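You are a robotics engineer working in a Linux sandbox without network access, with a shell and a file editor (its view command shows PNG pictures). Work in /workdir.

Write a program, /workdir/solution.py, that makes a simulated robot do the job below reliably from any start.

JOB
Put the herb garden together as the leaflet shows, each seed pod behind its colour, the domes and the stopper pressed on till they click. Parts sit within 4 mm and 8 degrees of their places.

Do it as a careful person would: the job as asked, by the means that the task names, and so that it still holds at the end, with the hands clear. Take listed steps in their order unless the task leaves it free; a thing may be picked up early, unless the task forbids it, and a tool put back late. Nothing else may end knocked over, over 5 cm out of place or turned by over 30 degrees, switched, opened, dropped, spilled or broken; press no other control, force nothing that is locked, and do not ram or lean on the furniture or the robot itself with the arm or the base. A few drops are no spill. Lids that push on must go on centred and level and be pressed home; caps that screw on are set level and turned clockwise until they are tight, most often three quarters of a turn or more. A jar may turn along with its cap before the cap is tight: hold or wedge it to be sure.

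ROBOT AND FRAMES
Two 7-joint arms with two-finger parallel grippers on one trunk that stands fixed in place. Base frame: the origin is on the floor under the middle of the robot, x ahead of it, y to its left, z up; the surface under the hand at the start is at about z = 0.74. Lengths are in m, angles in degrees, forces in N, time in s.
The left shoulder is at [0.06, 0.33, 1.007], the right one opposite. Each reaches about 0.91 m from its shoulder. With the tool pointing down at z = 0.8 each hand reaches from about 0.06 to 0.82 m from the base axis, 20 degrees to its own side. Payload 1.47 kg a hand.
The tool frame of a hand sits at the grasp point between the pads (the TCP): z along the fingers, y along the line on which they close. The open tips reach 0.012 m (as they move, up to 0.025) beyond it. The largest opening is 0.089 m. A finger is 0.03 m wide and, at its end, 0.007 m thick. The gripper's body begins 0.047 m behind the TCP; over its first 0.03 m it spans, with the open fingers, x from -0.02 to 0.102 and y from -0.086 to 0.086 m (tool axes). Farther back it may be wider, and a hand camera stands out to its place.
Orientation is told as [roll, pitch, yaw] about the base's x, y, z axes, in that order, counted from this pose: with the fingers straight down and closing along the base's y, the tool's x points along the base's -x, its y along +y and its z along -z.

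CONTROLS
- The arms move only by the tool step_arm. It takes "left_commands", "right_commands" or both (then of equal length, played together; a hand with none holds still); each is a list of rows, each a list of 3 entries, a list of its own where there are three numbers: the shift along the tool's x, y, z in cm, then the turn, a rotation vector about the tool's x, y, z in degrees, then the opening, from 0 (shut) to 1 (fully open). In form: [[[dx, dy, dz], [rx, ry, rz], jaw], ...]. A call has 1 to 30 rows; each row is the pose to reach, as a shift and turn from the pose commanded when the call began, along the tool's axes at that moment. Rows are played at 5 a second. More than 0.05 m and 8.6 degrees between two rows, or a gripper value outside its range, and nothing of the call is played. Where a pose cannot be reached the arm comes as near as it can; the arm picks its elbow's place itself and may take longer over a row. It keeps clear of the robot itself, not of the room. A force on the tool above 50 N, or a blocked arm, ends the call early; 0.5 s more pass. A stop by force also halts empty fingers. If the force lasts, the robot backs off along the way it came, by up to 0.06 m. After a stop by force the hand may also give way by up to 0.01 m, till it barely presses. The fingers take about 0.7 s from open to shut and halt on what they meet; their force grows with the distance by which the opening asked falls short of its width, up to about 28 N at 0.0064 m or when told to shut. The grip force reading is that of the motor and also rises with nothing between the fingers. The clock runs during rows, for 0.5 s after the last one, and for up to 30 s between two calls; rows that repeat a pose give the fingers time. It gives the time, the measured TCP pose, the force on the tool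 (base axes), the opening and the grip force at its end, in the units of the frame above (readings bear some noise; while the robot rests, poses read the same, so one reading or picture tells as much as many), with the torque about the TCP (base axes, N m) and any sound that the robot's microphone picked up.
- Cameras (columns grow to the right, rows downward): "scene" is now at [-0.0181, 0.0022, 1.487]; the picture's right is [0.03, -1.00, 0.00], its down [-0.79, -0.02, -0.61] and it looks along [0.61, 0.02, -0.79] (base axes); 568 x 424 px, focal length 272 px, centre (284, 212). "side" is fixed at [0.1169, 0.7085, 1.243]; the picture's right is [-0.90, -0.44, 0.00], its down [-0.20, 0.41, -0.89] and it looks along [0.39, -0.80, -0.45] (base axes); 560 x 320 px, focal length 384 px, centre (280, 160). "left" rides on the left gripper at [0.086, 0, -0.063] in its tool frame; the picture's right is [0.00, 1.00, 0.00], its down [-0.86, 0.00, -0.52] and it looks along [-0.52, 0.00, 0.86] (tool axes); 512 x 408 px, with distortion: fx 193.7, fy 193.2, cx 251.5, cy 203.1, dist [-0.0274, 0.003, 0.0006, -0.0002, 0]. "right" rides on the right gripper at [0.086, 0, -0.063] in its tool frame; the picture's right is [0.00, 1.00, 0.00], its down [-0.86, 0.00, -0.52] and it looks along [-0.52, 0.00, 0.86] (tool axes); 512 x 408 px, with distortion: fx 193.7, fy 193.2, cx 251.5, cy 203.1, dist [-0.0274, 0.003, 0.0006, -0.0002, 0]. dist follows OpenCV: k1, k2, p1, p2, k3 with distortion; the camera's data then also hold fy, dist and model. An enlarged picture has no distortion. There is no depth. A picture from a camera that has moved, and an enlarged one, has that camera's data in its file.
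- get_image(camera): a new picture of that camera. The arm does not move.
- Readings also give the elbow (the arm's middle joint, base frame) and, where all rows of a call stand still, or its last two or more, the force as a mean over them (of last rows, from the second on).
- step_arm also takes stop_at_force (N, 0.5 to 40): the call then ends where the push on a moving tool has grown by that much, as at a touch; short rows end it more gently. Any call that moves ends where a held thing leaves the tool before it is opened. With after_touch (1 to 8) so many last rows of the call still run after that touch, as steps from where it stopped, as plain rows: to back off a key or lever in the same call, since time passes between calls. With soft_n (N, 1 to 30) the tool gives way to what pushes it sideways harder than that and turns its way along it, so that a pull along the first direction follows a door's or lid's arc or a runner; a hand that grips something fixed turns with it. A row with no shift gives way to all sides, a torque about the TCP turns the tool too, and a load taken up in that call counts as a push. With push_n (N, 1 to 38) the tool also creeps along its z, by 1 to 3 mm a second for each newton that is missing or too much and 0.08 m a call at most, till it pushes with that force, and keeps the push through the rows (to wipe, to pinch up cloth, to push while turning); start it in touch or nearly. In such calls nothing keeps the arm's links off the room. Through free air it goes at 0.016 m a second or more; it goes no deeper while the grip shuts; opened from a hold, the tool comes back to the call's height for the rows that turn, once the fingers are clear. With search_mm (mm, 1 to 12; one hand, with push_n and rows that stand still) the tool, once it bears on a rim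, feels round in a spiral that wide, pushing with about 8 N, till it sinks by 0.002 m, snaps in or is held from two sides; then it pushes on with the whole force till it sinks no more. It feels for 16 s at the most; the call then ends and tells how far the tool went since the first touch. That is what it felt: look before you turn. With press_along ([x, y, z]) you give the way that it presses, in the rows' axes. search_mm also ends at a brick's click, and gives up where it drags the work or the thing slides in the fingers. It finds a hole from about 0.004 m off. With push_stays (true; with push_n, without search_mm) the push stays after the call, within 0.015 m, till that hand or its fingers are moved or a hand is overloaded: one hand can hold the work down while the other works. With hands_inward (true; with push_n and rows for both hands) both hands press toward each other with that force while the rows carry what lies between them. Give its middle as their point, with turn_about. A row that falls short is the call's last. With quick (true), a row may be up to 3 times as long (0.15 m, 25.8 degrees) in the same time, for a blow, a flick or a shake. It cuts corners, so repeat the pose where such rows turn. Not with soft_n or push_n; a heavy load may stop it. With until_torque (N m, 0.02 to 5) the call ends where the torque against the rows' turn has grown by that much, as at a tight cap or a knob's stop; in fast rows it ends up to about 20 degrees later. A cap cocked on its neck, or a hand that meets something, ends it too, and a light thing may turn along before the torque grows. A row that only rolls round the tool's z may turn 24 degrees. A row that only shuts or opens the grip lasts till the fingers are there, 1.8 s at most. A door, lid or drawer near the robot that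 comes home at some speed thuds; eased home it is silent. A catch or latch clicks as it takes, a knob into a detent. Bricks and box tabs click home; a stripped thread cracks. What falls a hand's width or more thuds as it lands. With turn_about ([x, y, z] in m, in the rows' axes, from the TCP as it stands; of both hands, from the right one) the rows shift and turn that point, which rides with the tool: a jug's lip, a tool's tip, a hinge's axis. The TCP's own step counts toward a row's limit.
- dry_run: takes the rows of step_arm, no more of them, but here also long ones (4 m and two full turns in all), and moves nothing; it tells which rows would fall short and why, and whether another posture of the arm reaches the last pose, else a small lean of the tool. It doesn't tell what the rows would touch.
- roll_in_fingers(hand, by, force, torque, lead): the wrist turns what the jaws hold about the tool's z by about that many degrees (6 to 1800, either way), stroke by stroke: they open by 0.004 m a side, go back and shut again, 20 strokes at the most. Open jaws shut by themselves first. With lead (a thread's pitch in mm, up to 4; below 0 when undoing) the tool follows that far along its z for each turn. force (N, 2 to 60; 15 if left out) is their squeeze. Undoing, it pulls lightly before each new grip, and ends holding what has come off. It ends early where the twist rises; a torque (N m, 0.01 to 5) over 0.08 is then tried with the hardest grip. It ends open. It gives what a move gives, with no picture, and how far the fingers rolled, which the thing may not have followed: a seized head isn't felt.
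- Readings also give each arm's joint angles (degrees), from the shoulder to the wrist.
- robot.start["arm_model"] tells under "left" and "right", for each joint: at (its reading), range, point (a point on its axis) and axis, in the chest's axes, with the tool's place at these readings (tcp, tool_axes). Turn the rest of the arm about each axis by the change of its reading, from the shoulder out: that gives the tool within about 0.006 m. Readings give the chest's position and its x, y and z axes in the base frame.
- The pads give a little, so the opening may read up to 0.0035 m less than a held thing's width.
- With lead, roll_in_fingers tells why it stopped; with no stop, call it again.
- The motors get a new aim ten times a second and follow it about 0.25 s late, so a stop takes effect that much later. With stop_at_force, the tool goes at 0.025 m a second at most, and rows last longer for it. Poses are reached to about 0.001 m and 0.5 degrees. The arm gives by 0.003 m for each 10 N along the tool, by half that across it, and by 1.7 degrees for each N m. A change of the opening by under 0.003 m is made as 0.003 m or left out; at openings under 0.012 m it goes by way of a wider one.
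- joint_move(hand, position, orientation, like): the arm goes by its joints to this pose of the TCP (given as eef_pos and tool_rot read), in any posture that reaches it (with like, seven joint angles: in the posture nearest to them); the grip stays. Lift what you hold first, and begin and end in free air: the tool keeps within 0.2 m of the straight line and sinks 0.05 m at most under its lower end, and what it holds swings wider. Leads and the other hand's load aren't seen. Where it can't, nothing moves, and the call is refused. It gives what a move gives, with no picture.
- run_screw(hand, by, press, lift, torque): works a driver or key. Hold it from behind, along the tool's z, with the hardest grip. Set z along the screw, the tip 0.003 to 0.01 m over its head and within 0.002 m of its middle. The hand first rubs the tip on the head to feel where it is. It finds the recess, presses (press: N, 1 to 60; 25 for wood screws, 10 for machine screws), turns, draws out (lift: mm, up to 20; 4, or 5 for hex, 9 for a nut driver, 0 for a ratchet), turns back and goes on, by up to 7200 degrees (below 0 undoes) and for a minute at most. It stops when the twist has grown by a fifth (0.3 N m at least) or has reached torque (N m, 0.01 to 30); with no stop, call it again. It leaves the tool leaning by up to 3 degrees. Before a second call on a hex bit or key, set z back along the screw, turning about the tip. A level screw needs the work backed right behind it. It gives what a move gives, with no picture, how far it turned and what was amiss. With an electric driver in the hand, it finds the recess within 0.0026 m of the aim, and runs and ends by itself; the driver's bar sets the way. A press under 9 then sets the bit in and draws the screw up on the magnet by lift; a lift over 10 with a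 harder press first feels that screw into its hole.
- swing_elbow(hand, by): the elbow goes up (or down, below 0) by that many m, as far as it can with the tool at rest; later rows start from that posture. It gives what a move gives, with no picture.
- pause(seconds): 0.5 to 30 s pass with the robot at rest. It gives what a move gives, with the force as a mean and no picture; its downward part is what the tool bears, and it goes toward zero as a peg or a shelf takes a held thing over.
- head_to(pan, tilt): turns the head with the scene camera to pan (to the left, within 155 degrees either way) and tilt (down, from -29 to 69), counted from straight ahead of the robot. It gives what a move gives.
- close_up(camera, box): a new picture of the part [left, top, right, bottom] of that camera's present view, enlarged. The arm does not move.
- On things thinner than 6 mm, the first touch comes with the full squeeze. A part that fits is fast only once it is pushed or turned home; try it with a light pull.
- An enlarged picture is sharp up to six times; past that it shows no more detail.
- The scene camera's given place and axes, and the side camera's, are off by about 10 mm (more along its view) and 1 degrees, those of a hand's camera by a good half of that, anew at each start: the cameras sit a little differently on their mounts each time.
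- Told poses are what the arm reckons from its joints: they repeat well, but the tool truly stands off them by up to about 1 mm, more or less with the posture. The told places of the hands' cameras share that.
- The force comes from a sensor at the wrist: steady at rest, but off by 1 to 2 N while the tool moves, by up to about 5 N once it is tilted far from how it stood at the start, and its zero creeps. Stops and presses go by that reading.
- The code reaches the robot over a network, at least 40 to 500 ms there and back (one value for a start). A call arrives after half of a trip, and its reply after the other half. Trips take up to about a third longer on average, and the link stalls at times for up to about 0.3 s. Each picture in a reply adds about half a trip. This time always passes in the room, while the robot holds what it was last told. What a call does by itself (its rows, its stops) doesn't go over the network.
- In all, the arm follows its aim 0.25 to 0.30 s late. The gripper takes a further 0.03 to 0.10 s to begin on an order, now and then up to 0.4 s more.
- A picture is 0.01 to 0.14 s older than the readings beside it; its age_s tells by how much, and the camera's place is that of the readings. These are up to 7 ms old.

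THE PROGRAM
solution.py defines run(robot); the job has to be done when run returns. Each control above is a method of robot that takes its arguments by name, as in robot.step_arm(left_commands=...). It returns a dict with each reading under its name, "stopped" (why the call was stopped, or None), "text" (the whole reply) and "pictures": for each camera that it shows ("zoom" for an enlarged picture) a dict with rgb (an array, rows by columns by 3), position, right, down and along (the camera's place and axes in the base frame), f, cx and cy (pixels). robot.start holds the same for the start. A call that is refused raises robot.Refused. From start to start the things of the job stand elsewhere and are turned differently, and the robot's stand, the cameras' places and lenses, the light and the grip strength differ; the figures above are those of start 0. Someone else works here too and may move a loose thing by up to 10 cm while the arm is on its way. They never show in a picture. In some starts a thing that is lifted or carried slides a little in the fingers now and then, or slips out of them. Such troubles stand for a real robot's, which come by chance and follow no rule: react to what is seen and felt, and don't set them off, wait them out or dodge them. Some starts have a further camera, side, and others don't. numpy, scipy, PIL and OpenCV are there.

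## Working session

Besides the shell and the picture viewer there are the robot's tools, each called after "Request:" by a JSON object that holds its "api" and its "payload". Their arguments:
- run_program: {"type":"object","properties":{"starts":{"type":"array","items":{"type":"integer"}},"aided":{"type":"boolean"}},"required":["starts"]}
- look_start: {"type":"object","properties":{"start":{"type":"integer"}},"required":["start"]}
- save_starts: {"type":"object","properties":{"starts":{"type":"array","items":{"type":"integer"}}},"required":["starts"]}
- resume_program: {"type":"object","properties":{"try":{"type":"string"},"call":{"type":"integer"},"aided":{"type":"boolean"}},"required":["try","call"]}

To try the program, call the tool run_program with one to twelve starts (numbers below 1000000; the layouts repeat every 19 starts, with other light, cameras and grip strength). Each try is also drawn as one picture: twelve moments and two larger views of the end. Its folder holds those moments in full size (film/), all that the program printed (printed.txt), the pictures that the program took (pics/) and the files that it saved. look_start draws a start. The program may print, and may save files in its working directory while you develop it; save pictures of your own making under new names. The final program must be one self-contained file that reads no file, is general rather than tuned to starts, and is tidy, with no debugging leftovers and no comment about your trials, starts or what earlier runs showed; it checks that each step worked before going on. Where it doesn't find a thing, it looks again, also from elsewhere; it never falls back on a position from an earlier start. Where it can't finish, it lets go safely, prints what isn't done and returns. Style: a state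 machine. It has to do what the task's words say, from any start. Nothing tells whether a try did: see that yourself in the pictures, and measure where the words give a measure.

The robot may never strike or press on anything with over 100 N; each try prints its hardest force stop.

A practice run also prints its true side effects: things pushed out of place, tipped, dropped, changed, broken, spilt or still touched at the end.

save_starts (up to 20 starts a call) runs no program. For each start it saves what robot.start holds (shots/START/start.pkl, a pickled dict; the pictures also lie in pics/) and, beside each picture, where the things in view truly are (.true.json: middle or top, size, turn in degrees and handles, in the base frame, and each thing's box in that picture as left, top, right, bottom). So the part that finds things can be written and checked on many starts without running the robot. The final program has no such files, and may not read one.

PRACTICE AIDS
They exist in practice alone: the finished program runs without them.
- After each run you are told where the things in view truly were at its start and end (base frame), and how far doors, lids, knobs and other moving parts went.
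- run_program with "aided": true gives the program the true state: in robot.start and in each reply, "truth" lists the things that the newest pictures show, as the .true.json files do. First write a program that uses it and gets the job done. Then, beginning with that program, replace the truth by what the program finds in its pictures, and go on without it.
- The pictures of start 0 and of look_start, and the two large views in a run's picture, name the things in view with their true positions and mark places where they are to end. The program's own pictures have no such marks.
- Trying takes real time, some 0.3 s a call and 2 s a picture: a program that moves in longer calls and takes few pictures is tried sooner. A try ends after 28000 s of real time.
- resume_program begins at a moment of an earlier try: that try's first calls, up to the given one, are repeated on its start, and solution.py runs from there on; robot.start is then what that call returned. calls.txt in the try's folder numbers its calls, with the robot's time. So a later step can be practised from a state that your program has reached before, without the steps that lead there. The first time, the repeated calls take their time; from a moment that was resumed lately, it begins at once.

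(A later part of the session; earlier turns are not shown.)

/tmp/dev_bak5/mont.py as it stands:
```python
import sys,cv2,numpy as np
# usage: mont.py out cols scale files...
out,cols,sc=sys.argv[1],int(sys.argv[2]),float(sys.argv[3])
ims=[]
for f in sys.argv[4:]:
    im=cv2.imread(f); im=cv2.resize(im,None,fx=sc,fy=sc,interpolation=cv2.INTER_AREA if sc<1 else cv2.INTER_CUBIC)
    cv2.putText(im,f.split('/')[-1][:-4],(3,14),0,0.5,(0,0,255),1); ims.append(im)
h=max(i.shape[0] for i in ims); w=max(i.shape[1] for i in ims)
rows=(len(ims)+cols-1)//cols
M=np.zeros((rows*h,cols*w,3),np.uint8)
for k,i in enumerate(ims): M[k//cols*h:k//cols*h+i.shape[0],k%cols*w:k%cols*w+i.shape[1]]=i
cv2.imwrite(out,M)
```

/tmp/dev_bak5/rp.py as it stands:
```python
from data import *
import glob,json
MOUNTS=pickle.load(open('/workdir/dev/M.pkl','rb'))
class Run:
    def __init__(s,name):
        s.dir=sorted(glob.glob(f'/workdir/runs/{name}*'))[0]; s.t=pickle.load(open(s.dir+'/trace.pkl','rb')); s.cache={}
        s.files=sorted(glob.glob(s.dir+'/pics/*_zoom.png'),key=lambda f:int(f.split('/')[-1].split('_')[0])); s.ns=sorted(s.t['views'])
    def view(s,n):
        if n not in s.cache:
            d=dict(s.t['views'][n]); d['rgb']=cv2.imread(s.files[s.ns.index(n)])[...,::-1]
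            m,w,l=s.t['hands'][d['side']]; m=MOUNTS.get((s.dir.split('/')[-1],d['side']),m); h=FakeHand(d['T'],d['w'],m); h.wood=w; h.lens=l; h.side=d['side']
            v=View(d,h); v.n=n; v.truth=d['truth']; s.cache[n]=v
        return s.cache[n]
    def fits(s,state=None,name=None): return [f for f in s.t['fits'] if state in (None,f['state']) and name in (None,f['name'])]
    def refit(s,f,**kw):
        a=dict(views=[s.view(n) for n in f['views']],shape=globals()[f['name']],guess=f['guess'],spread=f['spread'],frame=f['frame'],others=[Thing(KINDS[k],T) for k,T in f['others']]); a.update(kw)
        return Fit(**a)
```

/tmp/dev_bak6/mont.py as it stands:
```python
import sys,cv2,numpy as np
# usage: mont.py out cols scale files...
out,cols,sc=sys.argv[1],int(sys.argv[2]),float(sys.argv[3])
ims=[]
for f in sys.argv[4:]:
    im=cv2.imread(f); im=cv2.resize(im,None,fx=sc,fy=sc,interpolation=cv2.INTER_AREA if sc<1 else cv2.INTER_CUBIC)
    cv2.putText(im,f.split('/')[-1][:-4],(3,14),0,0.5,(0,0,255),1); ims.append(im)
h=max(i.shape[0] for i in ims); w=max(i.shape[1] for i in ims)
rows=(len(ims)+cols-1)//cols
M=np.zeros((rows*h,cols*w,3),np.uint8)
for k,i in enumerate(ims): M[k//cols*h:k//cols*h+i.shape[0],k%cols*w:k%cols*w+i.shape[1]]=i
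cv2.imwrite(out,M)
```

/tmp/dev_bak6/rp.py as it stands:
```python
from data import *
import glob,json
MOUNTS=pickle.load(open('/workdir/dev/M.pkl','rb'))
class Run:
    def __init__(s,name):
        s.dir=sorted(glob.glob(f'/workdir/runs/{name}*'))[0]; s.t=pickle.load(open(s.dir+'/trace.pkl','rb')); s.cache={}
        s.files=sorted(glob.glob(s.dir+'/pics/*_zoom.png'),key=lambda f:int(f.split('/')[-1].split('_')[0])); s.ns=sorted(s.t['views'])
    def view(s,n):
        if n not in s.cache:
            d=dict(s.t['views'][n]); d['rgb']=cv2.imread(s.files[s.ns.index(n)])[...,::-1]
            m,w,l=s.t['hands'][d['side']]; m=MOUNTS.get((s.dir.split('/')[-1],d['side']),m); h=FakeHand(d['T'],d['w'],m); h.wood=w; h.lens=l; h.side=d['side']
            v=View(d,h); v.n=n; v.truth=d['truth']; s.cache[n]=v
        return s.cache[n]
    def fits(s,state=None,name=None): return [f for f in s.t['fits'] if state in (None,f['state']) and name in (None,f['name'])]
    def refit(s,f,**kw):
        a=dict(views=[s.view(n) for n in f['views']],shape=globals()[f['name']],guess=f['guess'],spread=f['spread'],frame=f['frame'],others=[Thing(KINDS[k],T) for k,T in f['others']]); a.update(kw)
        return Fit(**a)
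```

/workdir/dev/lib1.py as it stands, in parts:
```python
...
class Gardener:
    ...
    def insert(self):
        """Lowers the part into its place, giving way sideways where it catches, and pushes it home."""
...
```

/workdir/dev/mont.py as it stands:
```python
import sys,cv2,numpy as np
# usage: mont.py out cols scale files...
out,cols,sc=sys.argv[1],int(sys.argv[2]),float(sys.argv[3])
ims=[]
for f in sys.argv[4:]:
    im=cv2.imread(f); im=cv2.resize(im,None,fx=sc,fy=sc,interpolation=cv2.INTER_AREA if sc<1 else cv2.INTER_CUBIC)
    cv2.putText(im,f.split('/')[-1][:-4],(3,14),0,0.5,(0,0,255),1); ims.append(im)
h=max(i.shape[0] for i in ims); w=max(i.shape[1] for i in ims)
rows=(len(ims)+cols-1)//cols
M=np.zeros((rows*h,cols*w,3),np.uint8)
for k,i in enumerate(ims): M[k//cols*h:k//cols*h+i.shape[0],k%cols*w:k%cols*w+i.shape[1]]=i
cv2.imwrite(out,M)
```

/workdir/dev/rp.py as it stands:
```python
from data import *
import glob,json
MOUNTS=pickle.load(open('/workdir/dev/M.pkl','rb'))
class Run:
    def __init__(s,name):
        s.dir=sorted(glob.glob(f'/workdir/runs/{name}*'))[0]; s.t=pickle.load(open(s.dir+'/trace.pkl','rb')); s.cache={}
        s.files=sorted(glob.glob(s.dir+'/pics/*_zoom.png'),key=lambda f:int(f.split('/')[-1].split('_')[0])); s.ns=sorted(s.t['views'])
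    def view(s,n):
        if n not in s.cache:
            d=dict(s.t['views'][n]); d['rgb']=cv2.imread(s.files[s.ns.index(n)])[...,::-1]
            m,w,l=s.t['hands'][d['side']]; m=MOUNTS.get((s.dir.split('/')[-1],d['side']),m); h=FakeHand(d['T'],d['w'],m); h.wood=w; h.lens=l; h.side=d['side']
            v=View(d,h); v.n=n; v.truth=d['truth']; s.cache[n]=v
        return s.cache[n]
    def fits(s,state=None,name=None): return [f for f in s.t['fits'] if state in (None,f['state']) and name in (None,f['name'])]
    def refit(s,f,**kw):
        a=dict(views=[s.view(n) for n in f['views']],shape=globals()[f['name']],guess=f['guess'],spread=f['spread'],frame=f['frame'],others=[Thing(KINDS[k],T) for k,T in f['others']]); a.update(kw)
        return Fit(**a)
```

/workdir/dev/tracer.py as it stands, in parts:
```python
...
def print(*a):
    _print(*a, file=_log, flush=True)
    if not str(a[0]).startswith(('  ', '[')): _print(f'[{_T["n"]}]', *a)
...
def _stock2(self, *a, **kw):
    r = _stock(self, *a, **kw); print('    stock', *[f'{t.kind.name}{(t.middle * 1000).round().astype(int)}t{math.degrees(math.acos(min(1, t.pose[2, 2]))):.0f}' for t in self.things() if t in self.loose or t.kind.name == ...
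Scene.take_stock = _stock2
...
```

```bash
cd /workdir/dev; sed -i 's/math.degrees(math.acos(min(1, t.pose\[2, 2\])))/angle_between(t.pose[:3, 2], UP)/' tracer.py; cd ../runs; sed -n '/== post/,$p' 034_start5/log.txt | grep -v "approach\|survey  " | cut -c1-140 | head -150
```

```text
  == post right at [ 532.21 -387.03  752.  ] heading 0 lean 50
    606 grasp    lower False -> 0.0 F[-0.3  0.2 -0.4]
    607 grasp    POST    q0.74 n154 d[ 0.44  0.13  0.    0.   -0.   -0.1 ]
    607 grasp    POST    q0.81 n152 d[-1.8  -0.13 -2.94  0.01 -3.73  0.2 ]
    607 grasp    POST    q0.44 n151 d[-2.56  2.7   0.    0.    0.    0.57]
    609 grasp    lift True dF[-0.1  0.  -0.5]
    call 609 width 24.0
refused joint_move it found no way there; nothing moved
    call 613 place heading -128 lean -40 [ 30.  11.   8. 117.  30.  15. 139.]
    614 feel     POST    q0.51 n93 d[ 0.    0.01  7.99 -0.12  0.    0.03]
    614 feel     POST    q0.79 n94 d[ 0.   -0.41  1.19  0.29  3.26  0.02]
    614 feel     TANK    q0.78 n84 d[-0.78 -0.09  0.    0.    0.    0.32]
    616 feel     lower True -> 16.3 F[-0.3  0.2  0.7]
    619 align    POST    q0.81 n111 d[ 0.   -0.38 -0.51  0.12  0.    0.  ]
    619 align    POST    q0.82 n110 d[ 0.   -0.43  0.01  0.15 -0.23  0.01]
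    619 align    TANK    q0.69 n68 d[-1.16 -0.09  0.    0.    0.    0.18]
    622 align    POST    q0.75 n151 d[-0.   -0.09 -0.23 -0.09  0.    0.02]
    622 align    POST    q0.89 n148 d[ 0.   -0.04  3.2  -0.01 -1.49  0.03]
    622 align    TANK    q0.73 n155 d[-1.04  0.25  0.    0.    0.    0.5 ]
    624 align    POST    q0.90 n147 d[ 0.   -0.18 -0.25 -0.04  0.    0.02]
    624 align    POST    q0.90 n146 d[ 0.   -0.17  0.27 -0.04 -0.24  0.03]
    624 align    TANK    q0.73 n281 d[-1.1   0.17  0.    0.    0.    0.52]
    626 insert   lower True -> 48.4 F[-0.4  0.2 -0.8]
    628 insert   press 5 idle[-0.1  0.2 -1.2] moved[ -0.1   0.  -24. ] F[-0.3  0.2 -0.8]
    629 insert   lower True -> 12.3 F[-0.1  0.  -1.7]
    631 insert   press 5 idle[-0.1  0.2 -1.2] moved[-0.2  0.  -2.8] F[0.  0.7 0.4]
    634 check    POST    q0.79 n123 d[ 0.28 -0.72 -0.66 -0.33  0.02  0.04]
    634 check    POST    q0.79 n124 d[-0.32 -1.48 -0.69 -0.63  0.24  0.24]
[634 998s cpu176] choose
  == lamp right at [ 562.23 -296.13  761.79] heading 0 lean -20
    640 grasp    lower False -> 0.3 F[ 0.   0.1 -0.2]
    641 grasp    LAMP    q0.70 n180 d[ 0.55  0.43  0.8  -0.    0.    0.01]
    641 grasp    LAMP    q0.77 n180 d[-0.25  0.11  0.6   0.43  0.4   0.52]
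    641 grasp    LAMP    q0.31 n160 d[-0.47  0.09 -0.08  0.    0.   -0.29]
    643 grasp    lift True dF[ 0.2  0.1 -1.2]
    call 643 width 26.7
    call 646 place heading 143 lean -20 [ 46.  36.  -1.  58. -20.  84. -95.]
    647 align    LAMP    q0.18 n197 d[-3.13 -0.37 -3.66 -0.08  0.02 -0.01]
    647 align    LAMP    q0.20 n215 d[-1.27 -0.32 -4.35 -0.21 -0.86  0.08]
lamp: the part does not show in the fingers as it should
[647 1020s cpu178] recover
    call 649 place heading 143 lean -20 [ 46.  36.  -1.  58. -20.  84. -95.]
    650 align    LAMP    q0.21 n215 d[-1.51  0.38 -4.55 -0.02  0.06 -0.03]
    650 align    LAMP    q0.26 n218 d[-0.94  0.52 -5.42 -0.37 -0.94 -0.04]
    650 align    POST    q0.68 n88 d[-0.16 -0.07 -0.03 -0.17  0.1   0.02]
    653 align    LAMP    q0.40 n288 d[ 1.62 -0.37 -0.19 -0.02  0.01  0.22]
    653 align    LAMP    q0.44 n296 d[-0.65  0.02 -1.85 -0.01 -4.73 -0.58]
    653 align    POST    q0.73 n132 d[ 0.31 -0.02 -0.   -0.16  0.19 -0.  ]
    655 align    LAMP    q0.46 n312 d[ 2.51 -0.12 -0.66 -0.04 -0.06  0.05]
    655 align    LAMP    q0.45 n323 d[ 2.19 -0.13 -0.77 -0.09 -2.24 -0.06]
    655 align    POST    q0.76 n193 d[ 0.37 -0.03 -0.   -0.16  0.17 -0.02]
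    657 align    LAMP    q0.46 n317 d[ 2.58 -0.07  0.35  0.    0.   -0.08]
    657 align    LAMP    q0.46 n317 d[ 2.6  -0.08  0.36 -0.04  0.17  0.01]
    657 align    POST    q0.78 n297 d[ 0.45 -0.15 -0.1  -0.13  0.18 -0.12]
    659 insert   lower True -> 34.4 F[-0.2  0.2 -0.4]
    661 insert   press 5 idle[-0.2  0.4 -1.2] moved[-0.2  0.   0.1] F[-0.3  0.3 -0.7]
    662 insert   lift True dF[ 0.2 -0.1 -0.1]
lamp: the part does not go in
[662 1038s cpu180] recover
    call 665 place heading 143 lean -26 [ 48.  36.  -2.  57. -25.  84. -94.]
    666 align    LAMP    q0.25 n229 d[-0.01 -0.5  -0.89 -0.03 -0.05  0.33]
    666 align    LAMP    q0.30 n230 d[-0.01 -0.12 -0.68  0.11 -2.17  0.03]
    666 align    POST    q0.73 n90 d[ 0.05 -0.05 -0.23 -0.11 -0.15  0.02]
    669 align    LAMP    q0.39 n299 d[-1.71 -0.06  0.51 -0.04 -0.06  0.25]
    669 align    LAMP    q0.39 n296 d[-2.14 -0.11  0.73  0.14 -0.67  0.17]
    669 align    POST    q0.79 n158 d[ 0.58 -0.16 -0.06 -0.18 -0.03 -0.01]
    671 align    LAMP    q0.42 n318 d[ 0.68 -0.05 -0.96  0.15  0.08  0.11]
    671 align    LAMP    q0.42 n318 d[ 0.63 -0.04 -1.02  0.11 -0.25  0.23]
    671 align    POST    q0.76 n221 d[ 0.52 -0.22 -0.02 -0.13 -0.04  0.02]
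    673 align    LAMP    q0.39 n290 d[ 0.68  0.48  0.74  0.02  0.01 -0.26]
    673 align    LAMP    q0.41 n294 d[ 0.12  0.42  0.51 -0.08 -1.01 -0.13]
    673 align    POST    q0.71 n316 d[ 0.35 -0.21  0.05 -0.14 -0.1   0.02]
    675 insert   lower True -> 34.9 F[-0.3  0.3 -0.1]
    677 insert   press 5 idle[-0.4  0.2 -1.4] moved[-0.4 -0.9  0. ] F[-0.3  0.5 -0.5]
    678 insert   lift True dF[-0.1  0.2 -0.1]
lamp: the part does not go in
[678 1056s cpu182] recover
    call 681 place heading 143 lean -28 [ 49.  36.  -2.  59. -27.  83. -93.]
    682 align    LAMP    q0.29 n222 d[-0.16  0.   -0.47  0.   -0.03  0.05]
    682 align    LAMP    q0.29 n219 d[-0.15 -0.02 -0.54  0.04 -0.18 -0.02]
    682 align    POST    q0.75 n93 d[ 0.11 -0.36 -0.17 -0.09 -0.01  0.06]
    685 align    LAMP    q0.37 n300 d[-2.23 -0.34  0.51 -0.06  0.    0.02]
    685 align    LAMP    q0.43 n307 d[-1.11 -0.37  0.27 -0.18 -0.64  0.1 ]
    685 align    POST    q0.74 n160 d[ 1.16 -0.49  0.31 -0.11  0.26  0.02]
    687 insert   lower True -> 34.4 F[-0.5  0.6 -0.1]
    689 insert   press 5 idle[-0.5  0.1 -1.2] moved[-0.3 -0.4 -0.1] F[-0.5  0.2 -0.5]
    690 insert   lift True dF[ 0.2  0.3 -0.3]
lamp: the part does not go in
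[690 1071s cpu183] recover
    call 693 place heading 143 lean -29 [ 49.  35.  -2.  60. -28.  83. -92.]
    694 align    LAMP    q0.26 n221 d[ 0.62  0.32 -0.09 -0.03  0.09 -0.17]
    694 align    LAMP    q0.26 n213 d[-2.19  0.13  0.01 -0.2   1.65 -0.02]
    694 align    POST    q0.74 n93 d[ 1.5  -1.4  -0.03 -0.02  0.14 -0.05]
    697 align    LAMP    q0.43 n285 d[-1.38 -0.21 -0.15 -0.04 -0.03 -0.03]
    697 align    LAMP    q0.43 n288 d[-0.83 -0.21 -0.05 -0.12 -0.14 -0.11]
    697 align    POST    q0.76 n160 d[ 0.57 -0.1  -0.27 -0.29  0.02 -0.11]
    699 align    LAMP    q0.42 n294 d[ 2.16 -0.02  0.44 -0.07 -0.02  0.28]
    699 align    LAMP    q0.43 n293 d[ 2.03  0.1   0.34 -0.23  0.1   0.26]
    699 align    POST    q0.76 n222 d[ 0.6  -0.14 -0.22 -0.26  0.02 -0.04]
    701 align    LAMP    q0.44 n303 d[-2.14 -0.33  0.49 -0.04  0.05 -0.08]
    701 align    LAMP    q0.43 n306 d[-1.75 -0.26  0.45 -0.34  0.43 -0.11]
    701 align    POST    q0.74 n325 d[ 0.71 -0.19  0.01 -0.18  0.1  -0.04]
    703 insert   lower True -> 34.8 F[-0.4  0.6 -0.1]
    705 insert   press 5 idle[-0.4  0.2 -1.3] moved[-0.1  0.2  0. ] F[-0.3  0.6 -0.4]
    706 insert   lift True dF[ 0.   0.  -0.1]
lamp: the part does not go in
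[706 1090s cpu185] recover
    call 709 place heading 143 lean -28 [ 49.  36.  -1.  59. -28.  84. -92.]
    710 align    LAMP    q0.28 n218 d[-0.81  0.29  0.77  0.01  0.06 -0.11]
    710 align    LAMP    q0.30 n213 d[-2.    0.58 -0.27 -0.17  1.51 -0.  ]
    710 align    POST    q0.74 n92 d[ 0.2  -0.37 -0.15 -0.07  0.04  0.01]
    713 align    LAMP    q0.45 n285 d[ 0.15  0.38 -1.24  0.01  0.05 -0.01]
    713 align    LAMP    q0.45 n291 d[ 1.08  0.36 -1.55 -0.17  0.72  0.07]
    713 align    POST    q0.80 n146 d[ 0.94 -0.76  0.57  0.04  0.3   0.11]
    715 align    LAMP    q0.44 n296 d[ 2.96 -0.35 -0.06  0.04  0.06 -0.02]
    715 align    LAMP    q0.45 n294 d[ 2.85 -0.34 -0.18 -0.21  1.14  0.2 ]
    715 align    POST    q0.75 n223 d[ 0.79 -0.54 -0.14 -0.15  0.12  0.06]
    717 align    LAMP    q0.38 n274 d[-2.54  0.28 -0.27 -0.04  0.    0.01]
    717 align    LAMP    q0.38 n280 d[-0.84  0.34 -0.53 -0.23  0.36  0.06]
    717 align    POST    q0.72 n329 d[ 0.65 -0.38 -0.   -0.17  0.1  -0.  ]
    719 insert   lower True -> 34.3 F[-0.4  0.2  0. ]
    721 insert   press 5 idle[-0.4  0.4 -1.3] moved[-0.1 -0.2  0. ] F[-0.3  0.2 -0.6]
    722 insert   lift True dF[-0.1 -0.3 -0.3]
lamp: the part does not go in
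[722 1108s cpu187] recover
    call 725 place heading 143 lean -28 [ 49.  36.  -1.  59. -28.  84. -92.]
    726 align    LAMP    q0.26 n222 d[ 1.63  0.09  1.32  0.01 -0.   -0.04]
    726 align    LAMP    q0.30 n214 d[-0.59  0.06  0.65  0.08  1.36  0.14]
    726 align    POST    q0.73 n92 d[-0.08 -0.13 -0.17 -0.09 -0.07 -0.02]
    729 align    LAMP    q0.44 n289 d[ 1.15 -0.37 -0.21  0.02 -0.03  0.15]
    729 align    LAMP    q0.44 n290 d[ 1.23 -0.36 -0.19 -0.05 -0.47  0.11]
    729 align    POST    q0.78 n149 d[ 0.75 -0.42 -0.   -0.09  0.14  0.03]
    731 align    LAMP    q0.41 n289 d[ 1.61  0.41  0.02 -0.   -0.08  0.18]
    731 align    LAMP    q0.42 n291 d[1.71 0.44 0.09 0.12 0.03 0.08]
    731 align    POST    q0.80 n223 d[ 0.74 -0.43 -0.09 -0.13  0.09  0.02]
    733 align    LAMP    q0.41 n274 d[-1.92 -0.41  0.26 -0.08  0.04 -0.14]
    733 align    LAMP    q0.43 n284 d[-1.36 -0.48  0.66 -0.45  0.42 -0.09]
    733 align    POST    q0.80 n327 d[ 0.74 -0.45 -0.15 -0.13  0.07 -0.04]
    735 insert   lower True -> 34.3 F[-0.5  0.  -0.3]
    737 insert   press 5 idle[-0.2  0.2 -1.3] moved[-0.1 -0.3  0.4] F[-0.7  0.2 -0.3]
    738 insert   lift True dF[-0.2  0.1  0. ]
lamp: the part does not go in
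[738 1126s cpu189] recover
    call 741 place heading 143 lean -27 [ 50.  36.  -3.  58. -25.  84. -93.]
    742 align    LAMP    q0.30 n217 d[ 0.7   0.06  0.63 -0.02  0.06 -0.02]
    742 align    LAMP    q0.31 n216 d[ 1.13  0.18  1.17  0.23 -0.86  0.09]
    742 align    POST    q0.74 n92 d[ 0.21 -0.46 -0.19 -0.1  -0.    0.02]
    745 align    LAMP    q0.42 n288 d[-0.34  0.05 -1.09  0.   -0.03  0.09]
    745 align    LAMP    q0.45 n290 d[-0.15  0.12 -0.99 -0.17 -0.55 -0.2 ]
    745 align    POST    q0.72 n147 d[ 0.92 -0.31 -0.12 -0.25  0.11 -0.05]
```

```bash
cd /workdir/runs/034_start5; python ../../dev/mont.py /tmp/m.png 3 0.95 f641_grasp.jpg f647_align.jpg f653_align.jpg f657_align.jpg f694_align.jpg f701_align.jpg; python - <<'E'
import sys; sys.path.insert(0,'/workdir/dev')
from rp import *
R=Run('034_start5')
for n in R.ns:
    if 635<n<700:
        v=R.t['views'][n]; print(n,v['state'],v['T'][:3,3].round(3),[(t['centre'],t['tilt'],t['yaw']) for t in v['truth'] if 'grow lamp' in t['name']])
E
sed -n '/^\[750/,$p' log.txt | grep -v "survey  " | cut -c1-130 | grep -v "align    POST"
```

```text
638 approach [ 0.56 -0.34  0.86] [([0.562, -0.296, 0.761], 0, -180.0)]
641 grasp [ 0.56 -0.34  0.79] [([0.562, -0.296, 0.761], 0, -180.0)]
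647 align [0.57 0.08 1.04] [([0.548, 0.043, 0.998], 13, -37.0)]
650 align [0.57 0.08 1.04] [([0.548, 0.043, 0.998], 13, -37.0)]
653 align [0.57 0.08 1.01] [([0.547, 0.044, 0.974], 12, -37.0)]
655 align [0.57 0.08 1.02] [([0.549, 0.043, 0.975], 13, -36.0)]
657 align [0.57 0.08 1.02] [([0.552, 0.04, 0.976], 13, -36.0)]
666 align [0.57 0.08 1.05] [([0.553, 0.039, 1.006], 13, -36.0)]
669 align [0.57 0.08 1.02] [([0.553, 0.039, 0.976], 14, -36.0)]
671 align [0.57 0.08 1.02] [([0.552, 0.04, 0.976], 14, -36.0)]
673 align [0.57 0.08 1.02] [([0.553, 0.039, 0.976], 14, -36.0)]
682 align [0.57 0.08 1.05] [([0.554, 0.039, 1.006], 13, -36.0)]
685 align [0.57 0.08 1.02] [([0.553, 0.039, 0.977], 13, -36.0)]
694 align [0.57 0.08 1.05] [([0.552, 0.039, 1.006], 13, -36.0)]
697 align [0.57 0.08 1.02] [([0.554, 0.038, 0.976], 13, -36.0)]
699 align [0.57 0.08 1.02] [([0.552, 0.04, 0.976], 13, -36.0)]
[750 1141s cpu190] recover
[750 1141s cpu190] put_aside
    754 put_aside lower True -> 9.3 F[-0.3  0.  -1.2]
[756 1154s cpu190] survey
    stock tank[537  29 775]t0 lamp[ 562 -296  762]t0 ['basil', 'chive', 'thyme']
[794 1204s cpu202] choose
  == lamp right at [ 562.23 -296.13  761.79] heading -90 lean 10
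    799 approach LAMP    q0.78 n190 d[-2.08 -0.97 -0.43  0.    0.    0.71]
    799 approach LAMP    q0.82 n191 d[-2.12 -0.71 -0.   -0.79 -0.05  0.76]
    799 approach LAMP    q0.36 n174 d[-2.07 -1.21 -0.5  -0.   -0.    0.71]
    801 grasp    lower False -> 0.1 F[ 0.   0.2 -0.1]
    802 grasp    LAMP    q0.66 n127 d[ 0.24 -0.08  0.8   0.    0.   -0.11]
    802 grasp    LAMP    q0.79 n128 d[ 0.07  0.11 -0.16  0.84 -0.01  0.04]
    802 grasp    LAMP    q0.32 n208 d[ 0.26  0.32 -0.97  0.    0.   -0.2 ]
    804 grasp    lift True dF[-0.4  0.1 -1.2]
    call 804 width 36.0
    call 807 place heading 53 lean 10 [ 36.  30.   2.  68.   2.  73. -15.]
    808 align    LAMP    q0.60 n82 d[ 1.35 -0.26  1.17  0.06  0.02  0.1 ]
    808 align    LAMP    q0.80 n81 d[ 0.03 -0.51 -1.62  0.13  1.03  0.09]
    811 align    LAMP    q0.75 n138 d[ 0.71 -0.19  0.46 -0.04 -0.02  0.05]
    811 align    LAMP    q0.76 n95 d[ 0.7  -0.18  0.51 -0.04 -0.22  0.14]
    813 align    LAMP    q0.77 n93 d[-0.31  0.21  0.68  0.01  0.    0.06]
    813 align    LAMP    q0.77 n93 d[-0.02  0.21  0.86  0.02  0.72  0.06]
    815 insert   lower True -> 10.6 F[-0.6  0.1 -1.7]
    817 insert   press 5 idle[ 0.   0.1 -1.2] moved[ 0.2  0.2 -3.7] F[ 0.1 -0.1 -0.8]
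    820 check    LAMP    q0.70 n147 d[-2.01 -2.17 -0.13  1.51 -1.12  0.37]
    820 check    LAMP    q0.70 n146 d[-2.07 -2.22 -0.12  1.6  -1.13  0.43]
[820 1253s cpu206] choose
[820 1253s cpu206] finish
The herb garden is put together.
```

View /tmp/m.png

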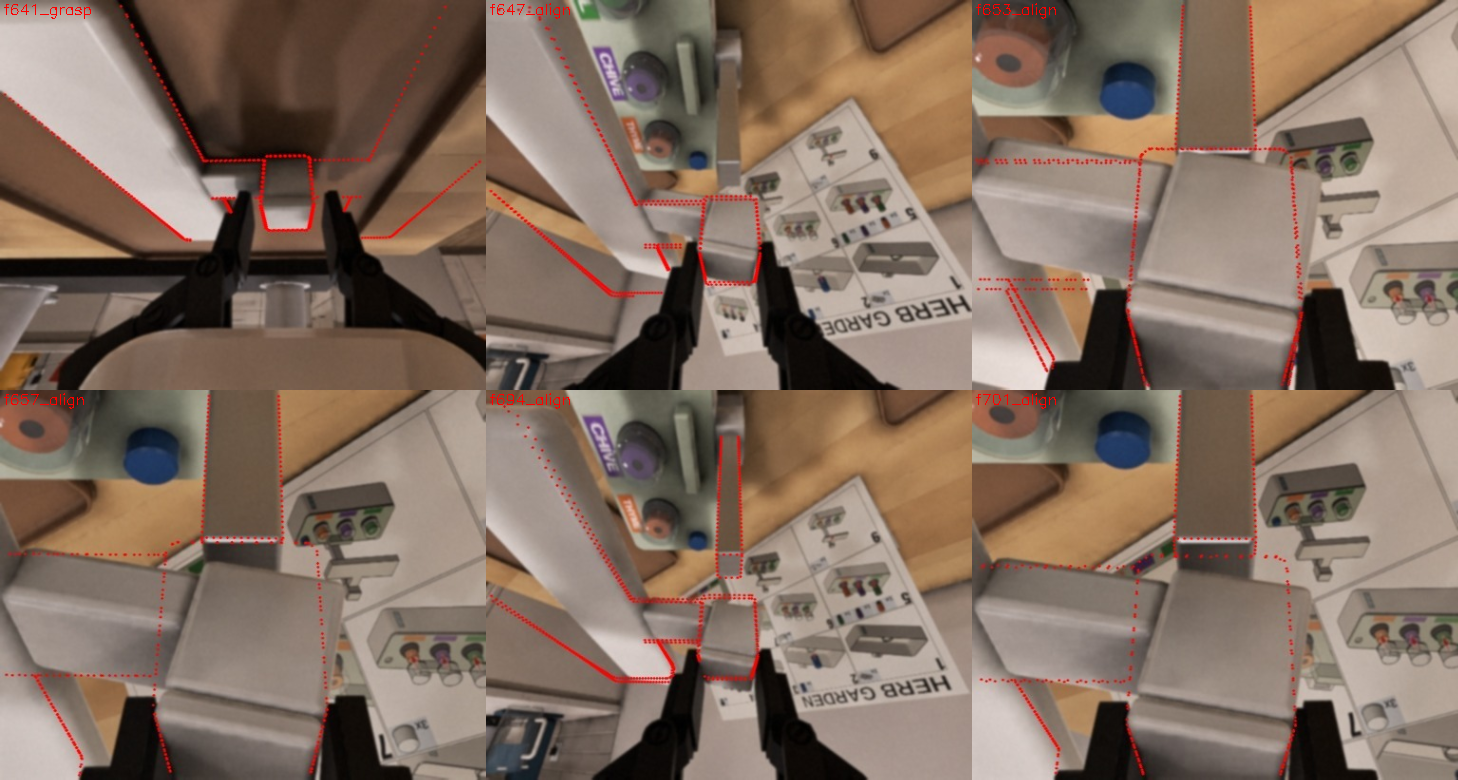

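```bash
cd /workdir/runs; for s in 3 4; do sed -n '/== post/,/== lamp/p' 034_start$s/log.txt | grep -v "approach\|survey  \|grasp    POST" | cut -c1-120; done
```

```text
  == post right at [ 550.42 -312.54  752.  ] heading 8 lean 45
    498 grasp    lower False -> 0.1 F[ 0.1 -0.3  0.4]
    501 grasp    lift True dF[ 0.1  0.  -0.7]
    call 501 width 23.9
    call 504 place heading -92 lean -45 [ 21.   6.   5. 118.  57.  47.  81.]
    505 feel     POST    q0.63 n104 d[ 0.    0.41  3.2   0.06  0.   -0.01]
    505 feel     POST    q0.67 n104 d[ 0.    0.41  4.71  0.14 -0.79 -0.01]
    505 feel     TANK    q0.62 n182 d[0.74 0.59 0.   0.   0.   0.05]
    507 feel     lower True -> 16.5 F[ 0.2 -0.4  0.5]
    510 align    POST    q0.61 n106 d[-0.   -0.31 -1.57 -0.03  0.   -0.  ]
    510 align    POST    q0.75 n104 d[ 0.    0.03  3.04 -0.09 -2.41 -0.02]
    510 align    TANK    q0.64 n177 d[ 0.8   0.45  0.   -0.    0.   -0.02]
    513 align    POST    q0.86 n124 d[ 0.    0.2   1.01 -0.08  0.   -0.01]
    513 align    POST    q0.87 n125 d[ 0.    0.3   0.92 -0.14  0.05 -0.02]
    513 align    TANK    q0.71 n283 d[ 0.63  0.67  0.    0.    0.   -0.03]
    515 insert   lower True -> 50.1 F[ 0.1 -0.4  0.7]
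    517 insert   press 5 idle[ 0.2 -0.2 -0.2] moved[ 0.  -0.9 -0.1] F[ 0.2 -0.1 -0.4]
    518 insert   lift True dF[ 0.2  0.2 -0.2]
post: the part does not go in
[518 964s cpu125] recover
    call 521 place heading -92 lean -47 [ 20.   7.   6. 119.  60.  47.  78.]
    522 feel     POST    q0.70 n105 d[ 0.    0.13 -0.15  0.12  0.   -0.01]
    522 feel     POST    q0.71 n105 d[ 0.    0.06  0.55  0.18 -0.41 -0.02]
    522 feel     TANK    q0.57 n193 d[ 0.08 -0.43  0.    0.    0.    0.28]
    524 feel     lower True -> 18.2 F[ 0.3 -0.2  0.5]
    527 align    POST    q0.67 n108 d[ 0.   -0.63 -0.77 -0.07 -0.    0.02]
    527 align    POST    q0.71 n104 d[ 0.   -0.48  2.35 -0.04 -1.66  0.02]
    527 align    TANK    q0.60 n214 d[-0.18 -0.79  0.    0.    0.    0.54]
    530 align    POST    q0.75 n130 d[0.   0.37 0.1  0.06 0.   0.  ]
    530 align    POST    q0.87 n127 d[ 0.    0.3   4.22 -0.05 -2.19  0.01]
    530 align    TANK    q0.67 n280 d[ 0.02 -0.23  0.   -0.    0.   -0.06]
    532 align    POST    q0.89 n127 d[ 0.    0.08  0.07 -0.04  0.   -0.01]
    532 align    POST    q0.89 n127 d[ 0.    0.11  0.15 -0.06 -0.05 -0.01]
    532 align    TANK    q0.72 n396 d[ 0.05 -0.16  0.    0.    0.    0.02]
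    534 insert   lower True -> 49.9 F[ 0.3 -0.4  0.6]
    536 insert   press 5 idle[ 0.3 -0.1 -0.3] moved[-0.6 -0.3 -0.3] F[ 0.2  0.  -0.1]
    537 insert   lift True dF[ 0.1  0.  -0.2]
post: the part does not go in
[537 992s cpu127] recover
    call 540 place heading -92 lean -47 [ 19.   7.   6. 119.  61.  48.  77.]
    541 feel     POST    q0.69 n106 d[0.   0.04 0.32 0.08 0.   0.01]
    541 feel     POST    q0.72 n106 d[ 0.    0.05  1.17  0.08 -0.5   0.02]
    541 feel     TANK    q0.63 n176 d[0.06 0.08 0.   0.   0.   0.13]
    543 feel     lower True -> 18.3 F[ 0.4 -0.3  0.7]
    546 align    POST    q0.67 n108 d[ 0.   -0.12 -1.36 -0.1   0.    0.01]
    546 align    POST    q0.73 n105 d[ 0.   -0.07  1.22 -0.01 -1.37 -0.  ]
    546 align    TANK    q0.67 n176 d[ 0.19 -0.16  0.    0.    0.    0.02]
    549 align    POST    q0.77 n130 d[ 0.   -0.24  0.52 -0.    0.    0.01]
    549 align    POST    q0.87 n125 d[ 0.    0.74  4.01 -0.21 -1.82  0.04]
    549 align    TANK    q0.70 n289 d[ 0.25  0.19  0.   -0.    0.    0.18]
    551 align    POST    q0.84 n126 d[ 0.   -0.13  0.11 -0.11  0.    0.03]
    551 align    POST    q0.85 n126 d[ 0.    0.03 -0.65 -0.16  0.43  0.06]
    551 align    TANK    q0.69 n416 d[0.19 0.05 0.   0.   0.   0.1 ]
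    553 align    POST    q0.84 n126 d[ 0.    0.08 -0.1  -0.05  0.    0.03]
    553 align    POST    q0.85 n126 d[ 0.    0.18 -0.67 -0.08  0.32  0.06]
    553 align    TANK    q0.72 n536 d[0.16 0.06 0.   0.   0.   0.14]
    555 insert   lower True -> 47.0 F[ 0.2 -0.1 -0.3]
    557 insert   press 5 idle[ 0.3  0.1 -0.3] moved[  0.2   0.2 -21.9] F[ 0.9 -0.5 -0.3]
    558 insert   lower True -> 9.4 F[ 0.4 -0.2  0.8]
    561 check    POST    q0.71 n106 d[-0.41 -0.58  0.2   0.26 -0.06 -0.04]
    561 check    POST    q0.70 n108 d[-0.35 -2.12  0.12 -0.12 -0.09 -0.19]
[561 1026s cpu129] choose
  == lamp right at [ 567.09 -218.92  762.5 ] heading 8 lean 0
  == post right at [ 555.44 -373.95  752.  ] heading 0 lean 45
    605 grasp    lower False -> -0.3 F[ 0.   1.1 -0.4]
    608 grasp    lift True dF[ 0.  -0.1 -0.7]
    call 608 width 24.0
refused joint_move it found no way there; nothing moved
    call 612 place heading -93 lean -45 [28. 23.  6. 97. 52. 43. 93.]
    613 feel     POST    q0.58 n119 d[0.   0.8  2.56 0.01 0.   0.01]
    613 feel     POST    q0.65 n121 d[ 0.    1.05 -1.24 -0.01  1.67 -0.  ]
    613 feel     TANK    q0.71 n95 d[-0.18 -0.64  0.    0.    0.    0.46]
    615 feel     lower True -> 12.0 F[0.4 1.  0.4]
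    618 align    POST    q0.62 n119 d[ 0.   -0.18  0.2  -0.05  0.   -0.01]
    618 align    POST    q0.70 n121 d[ 0.   -0.02 -2.9  -0.08  1.37 -0.02]
    618 align    TANK    q0.64 n79 d[-0.22 -0.88  0.    0.    0.    0.26]
    621 align    POST    q0.86 n143 d[ 0.   -0.7   0.1  -0.35  0.    0.02]
    621 align    POST    q0.88 n142 d[ 0.   -0.36  0.4  -0.54 -0.13  0.05]
    621 align    TANK    q0.74 n193 d[-0.42 -0.51  0.    0.   -0.    0.27]
    623 align    POST    q0.89 n144 d[ 0.    0.24  0.03 -0.07  0.    0.  ]
    623 align    POST    q0.92 n143 d[ 0.    0.31  0.9  -0.09 -0.36  0.  ]
    623 align    TANK    q0.76 n310 d[-0.38 -0.56  0.    0.    0.    0.49]
    625 align    POST    q0.89 n142 d[ 0.    0.14 -0.2  -0.08  0.    0.02]
    625 align    POST    q0.89 n142 d[ 0.    0.22 -0.29 -0.13  0.04  0.04]
    625 align    TANK    q0.76 n417 d[-0.29 -0.58  0.    0.    0.    0.55]
    627 insert   lower True -> 43.9 F[0.5 1.2 0.5]
    629 insert   press 5 idle[ 0.2  1.1 -0.1] moved[ 0.  -0.3  0.4] F[ 0.3  1.1 -0.1]
    630 insert   lift True dF[ 0.1  0.  -0.2]
post: the part does not go in
[630 1016s cpu159] recover
    call 633 place heading -93 lean -43 [29. 23.  5. 96. 48. 44. 96.]
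    634 feel     POST    q0.71 n123 d[ 0.    0.52 -0.28  0.19  0.    0.01]
    634 feel     POST    q0.60 n122 d[ 0.    1.12 -0.34 -0.81  0.02  0.  ]
    634 feel     TANK    q0.77 n91 d[-0.06 -0.11 -0.   -0.    0.    0.2 ]
    636 feel     lower True -> 12.1 F[0.3 1.1 0.7]
    639 align    POST    q0.58 n119 d[ 0.   -0.27 -0.07  0.07  0.    0.  ]
    639 align    POST    q0.73 n122 d[ 0.   -0.04 -3.79  0.06  1.64  0.01]
    639 align    TANK    q0.65 n80 d[-0.12 -0.08  0.    0.    0.    0.13]
    642 align    POST    q0.85 n142 d[-0.   -0.68  0.2  -0.21  0.    0.  ]
    642 align    POST    q0.88 n141 d[ 0.   -0.33  1.17 -0.39 -0.39  0.02]
    642 align    TANK    q0.73 n199 d[-0.1   0.16  0.    0.    0.    0.22]
    644 align    POST    q0.87 n144 d[ 0.    0.22 -0.04 -0.1   0.    0.02]
    644 align    POST    q0.90 n143 d[ 0.    0.35  0.7  -0.16 -0.3   0.04]
    644 align    TANK    q0.74 n311 d[-0.07  0.08  0.    0.    0.    0.26]
    646 insert   lower True -> 43.0 F[0.2 1.1 0.9]
    648 insert   press 5 idle[ 0.3  1.  -0.1] moved[-0.1 -0.4  0.5] F[ 0.1  1.  -0.4]
    649 insert   lift True dF[-0.1  0.  -0.4]
post: the part does not go in
[649 1040s cpu161] recover
    call 652 place heading -93 lean -43 [29. 23.  6. 96. 47. 44. 96.]
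    653 feel     POST    q0.74 n123 d[ 0.    1.01 -0.7   0.2   0.    0.01]
    653 feel     POST    q0.73 n123 d[ 0.    0.76 -0.86  0.35  0.06  0.02]
    653 feel     TANK    q0.74 n93 d[ 0.18 -0.29  0.    0.   -0.    0.02]
    655 feel     lower True -> 11.1 F[0.4 1.2 0.4]
    658 align    POST    q0.55 n119 d[ 0.   -0.29  0.97  0.14  0.    0.  ]
    658 align    POST    q0.59 n120 d[ 0.    0.78  0.51 -0.91  0.24  0.01]
    658 align    TANK    q0.68 n79 d[0.32 0.08 0.   0.   0.   0.18]
    661 align    POST    q0.70 n139 d[ 0.   -1.   -0.93 -0.11  0.    0.01]
    661 align    POST    q0.92 n135 d[ 0.   -0.35  1.94 -0.31 -1.28  0.05]
    661 align    TANK    q0.73 n196 d[-0.13 -0.04  0.    0.   -0.   -0.05]
    663 align    POST    q0.93 n132 d[ 0.   -0.12  0.24  0.06 -0.   -0.  ]
    663 align    POST    q0.93 n132 d[ 0.   -0.18  0.53  0.1  -0.14 -0.  ]
    663 align    TANK    q0.77 n329 d[-0.07  0.    0.    0.    0.    0.06]
    665 insert   lower True -> 47.1 F[ 0.4  0.9 -0.2]
    667 insert   press 5 idle[ 0.3  0.9 -0.1] moved[  0.5   0.  -26.8] F[ 0.4  0.9 -0.1]
    668 insert   lower True -> 9.7 F[0.5 0.4 0.6]
    671 check    POST    q0.64 n106 d[ 0.01 -0.55  0.59 -0.44  0.54 -0.  ]
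    671 check    POST    q0.65 n106 d[-0.04 -2.85  0.75 -1.51  0.56 -0.  ]
[671 1066s cpu163] choose
  == lamp right at [ 585.42 -283.68  762.32] heading 0 lean -20
```

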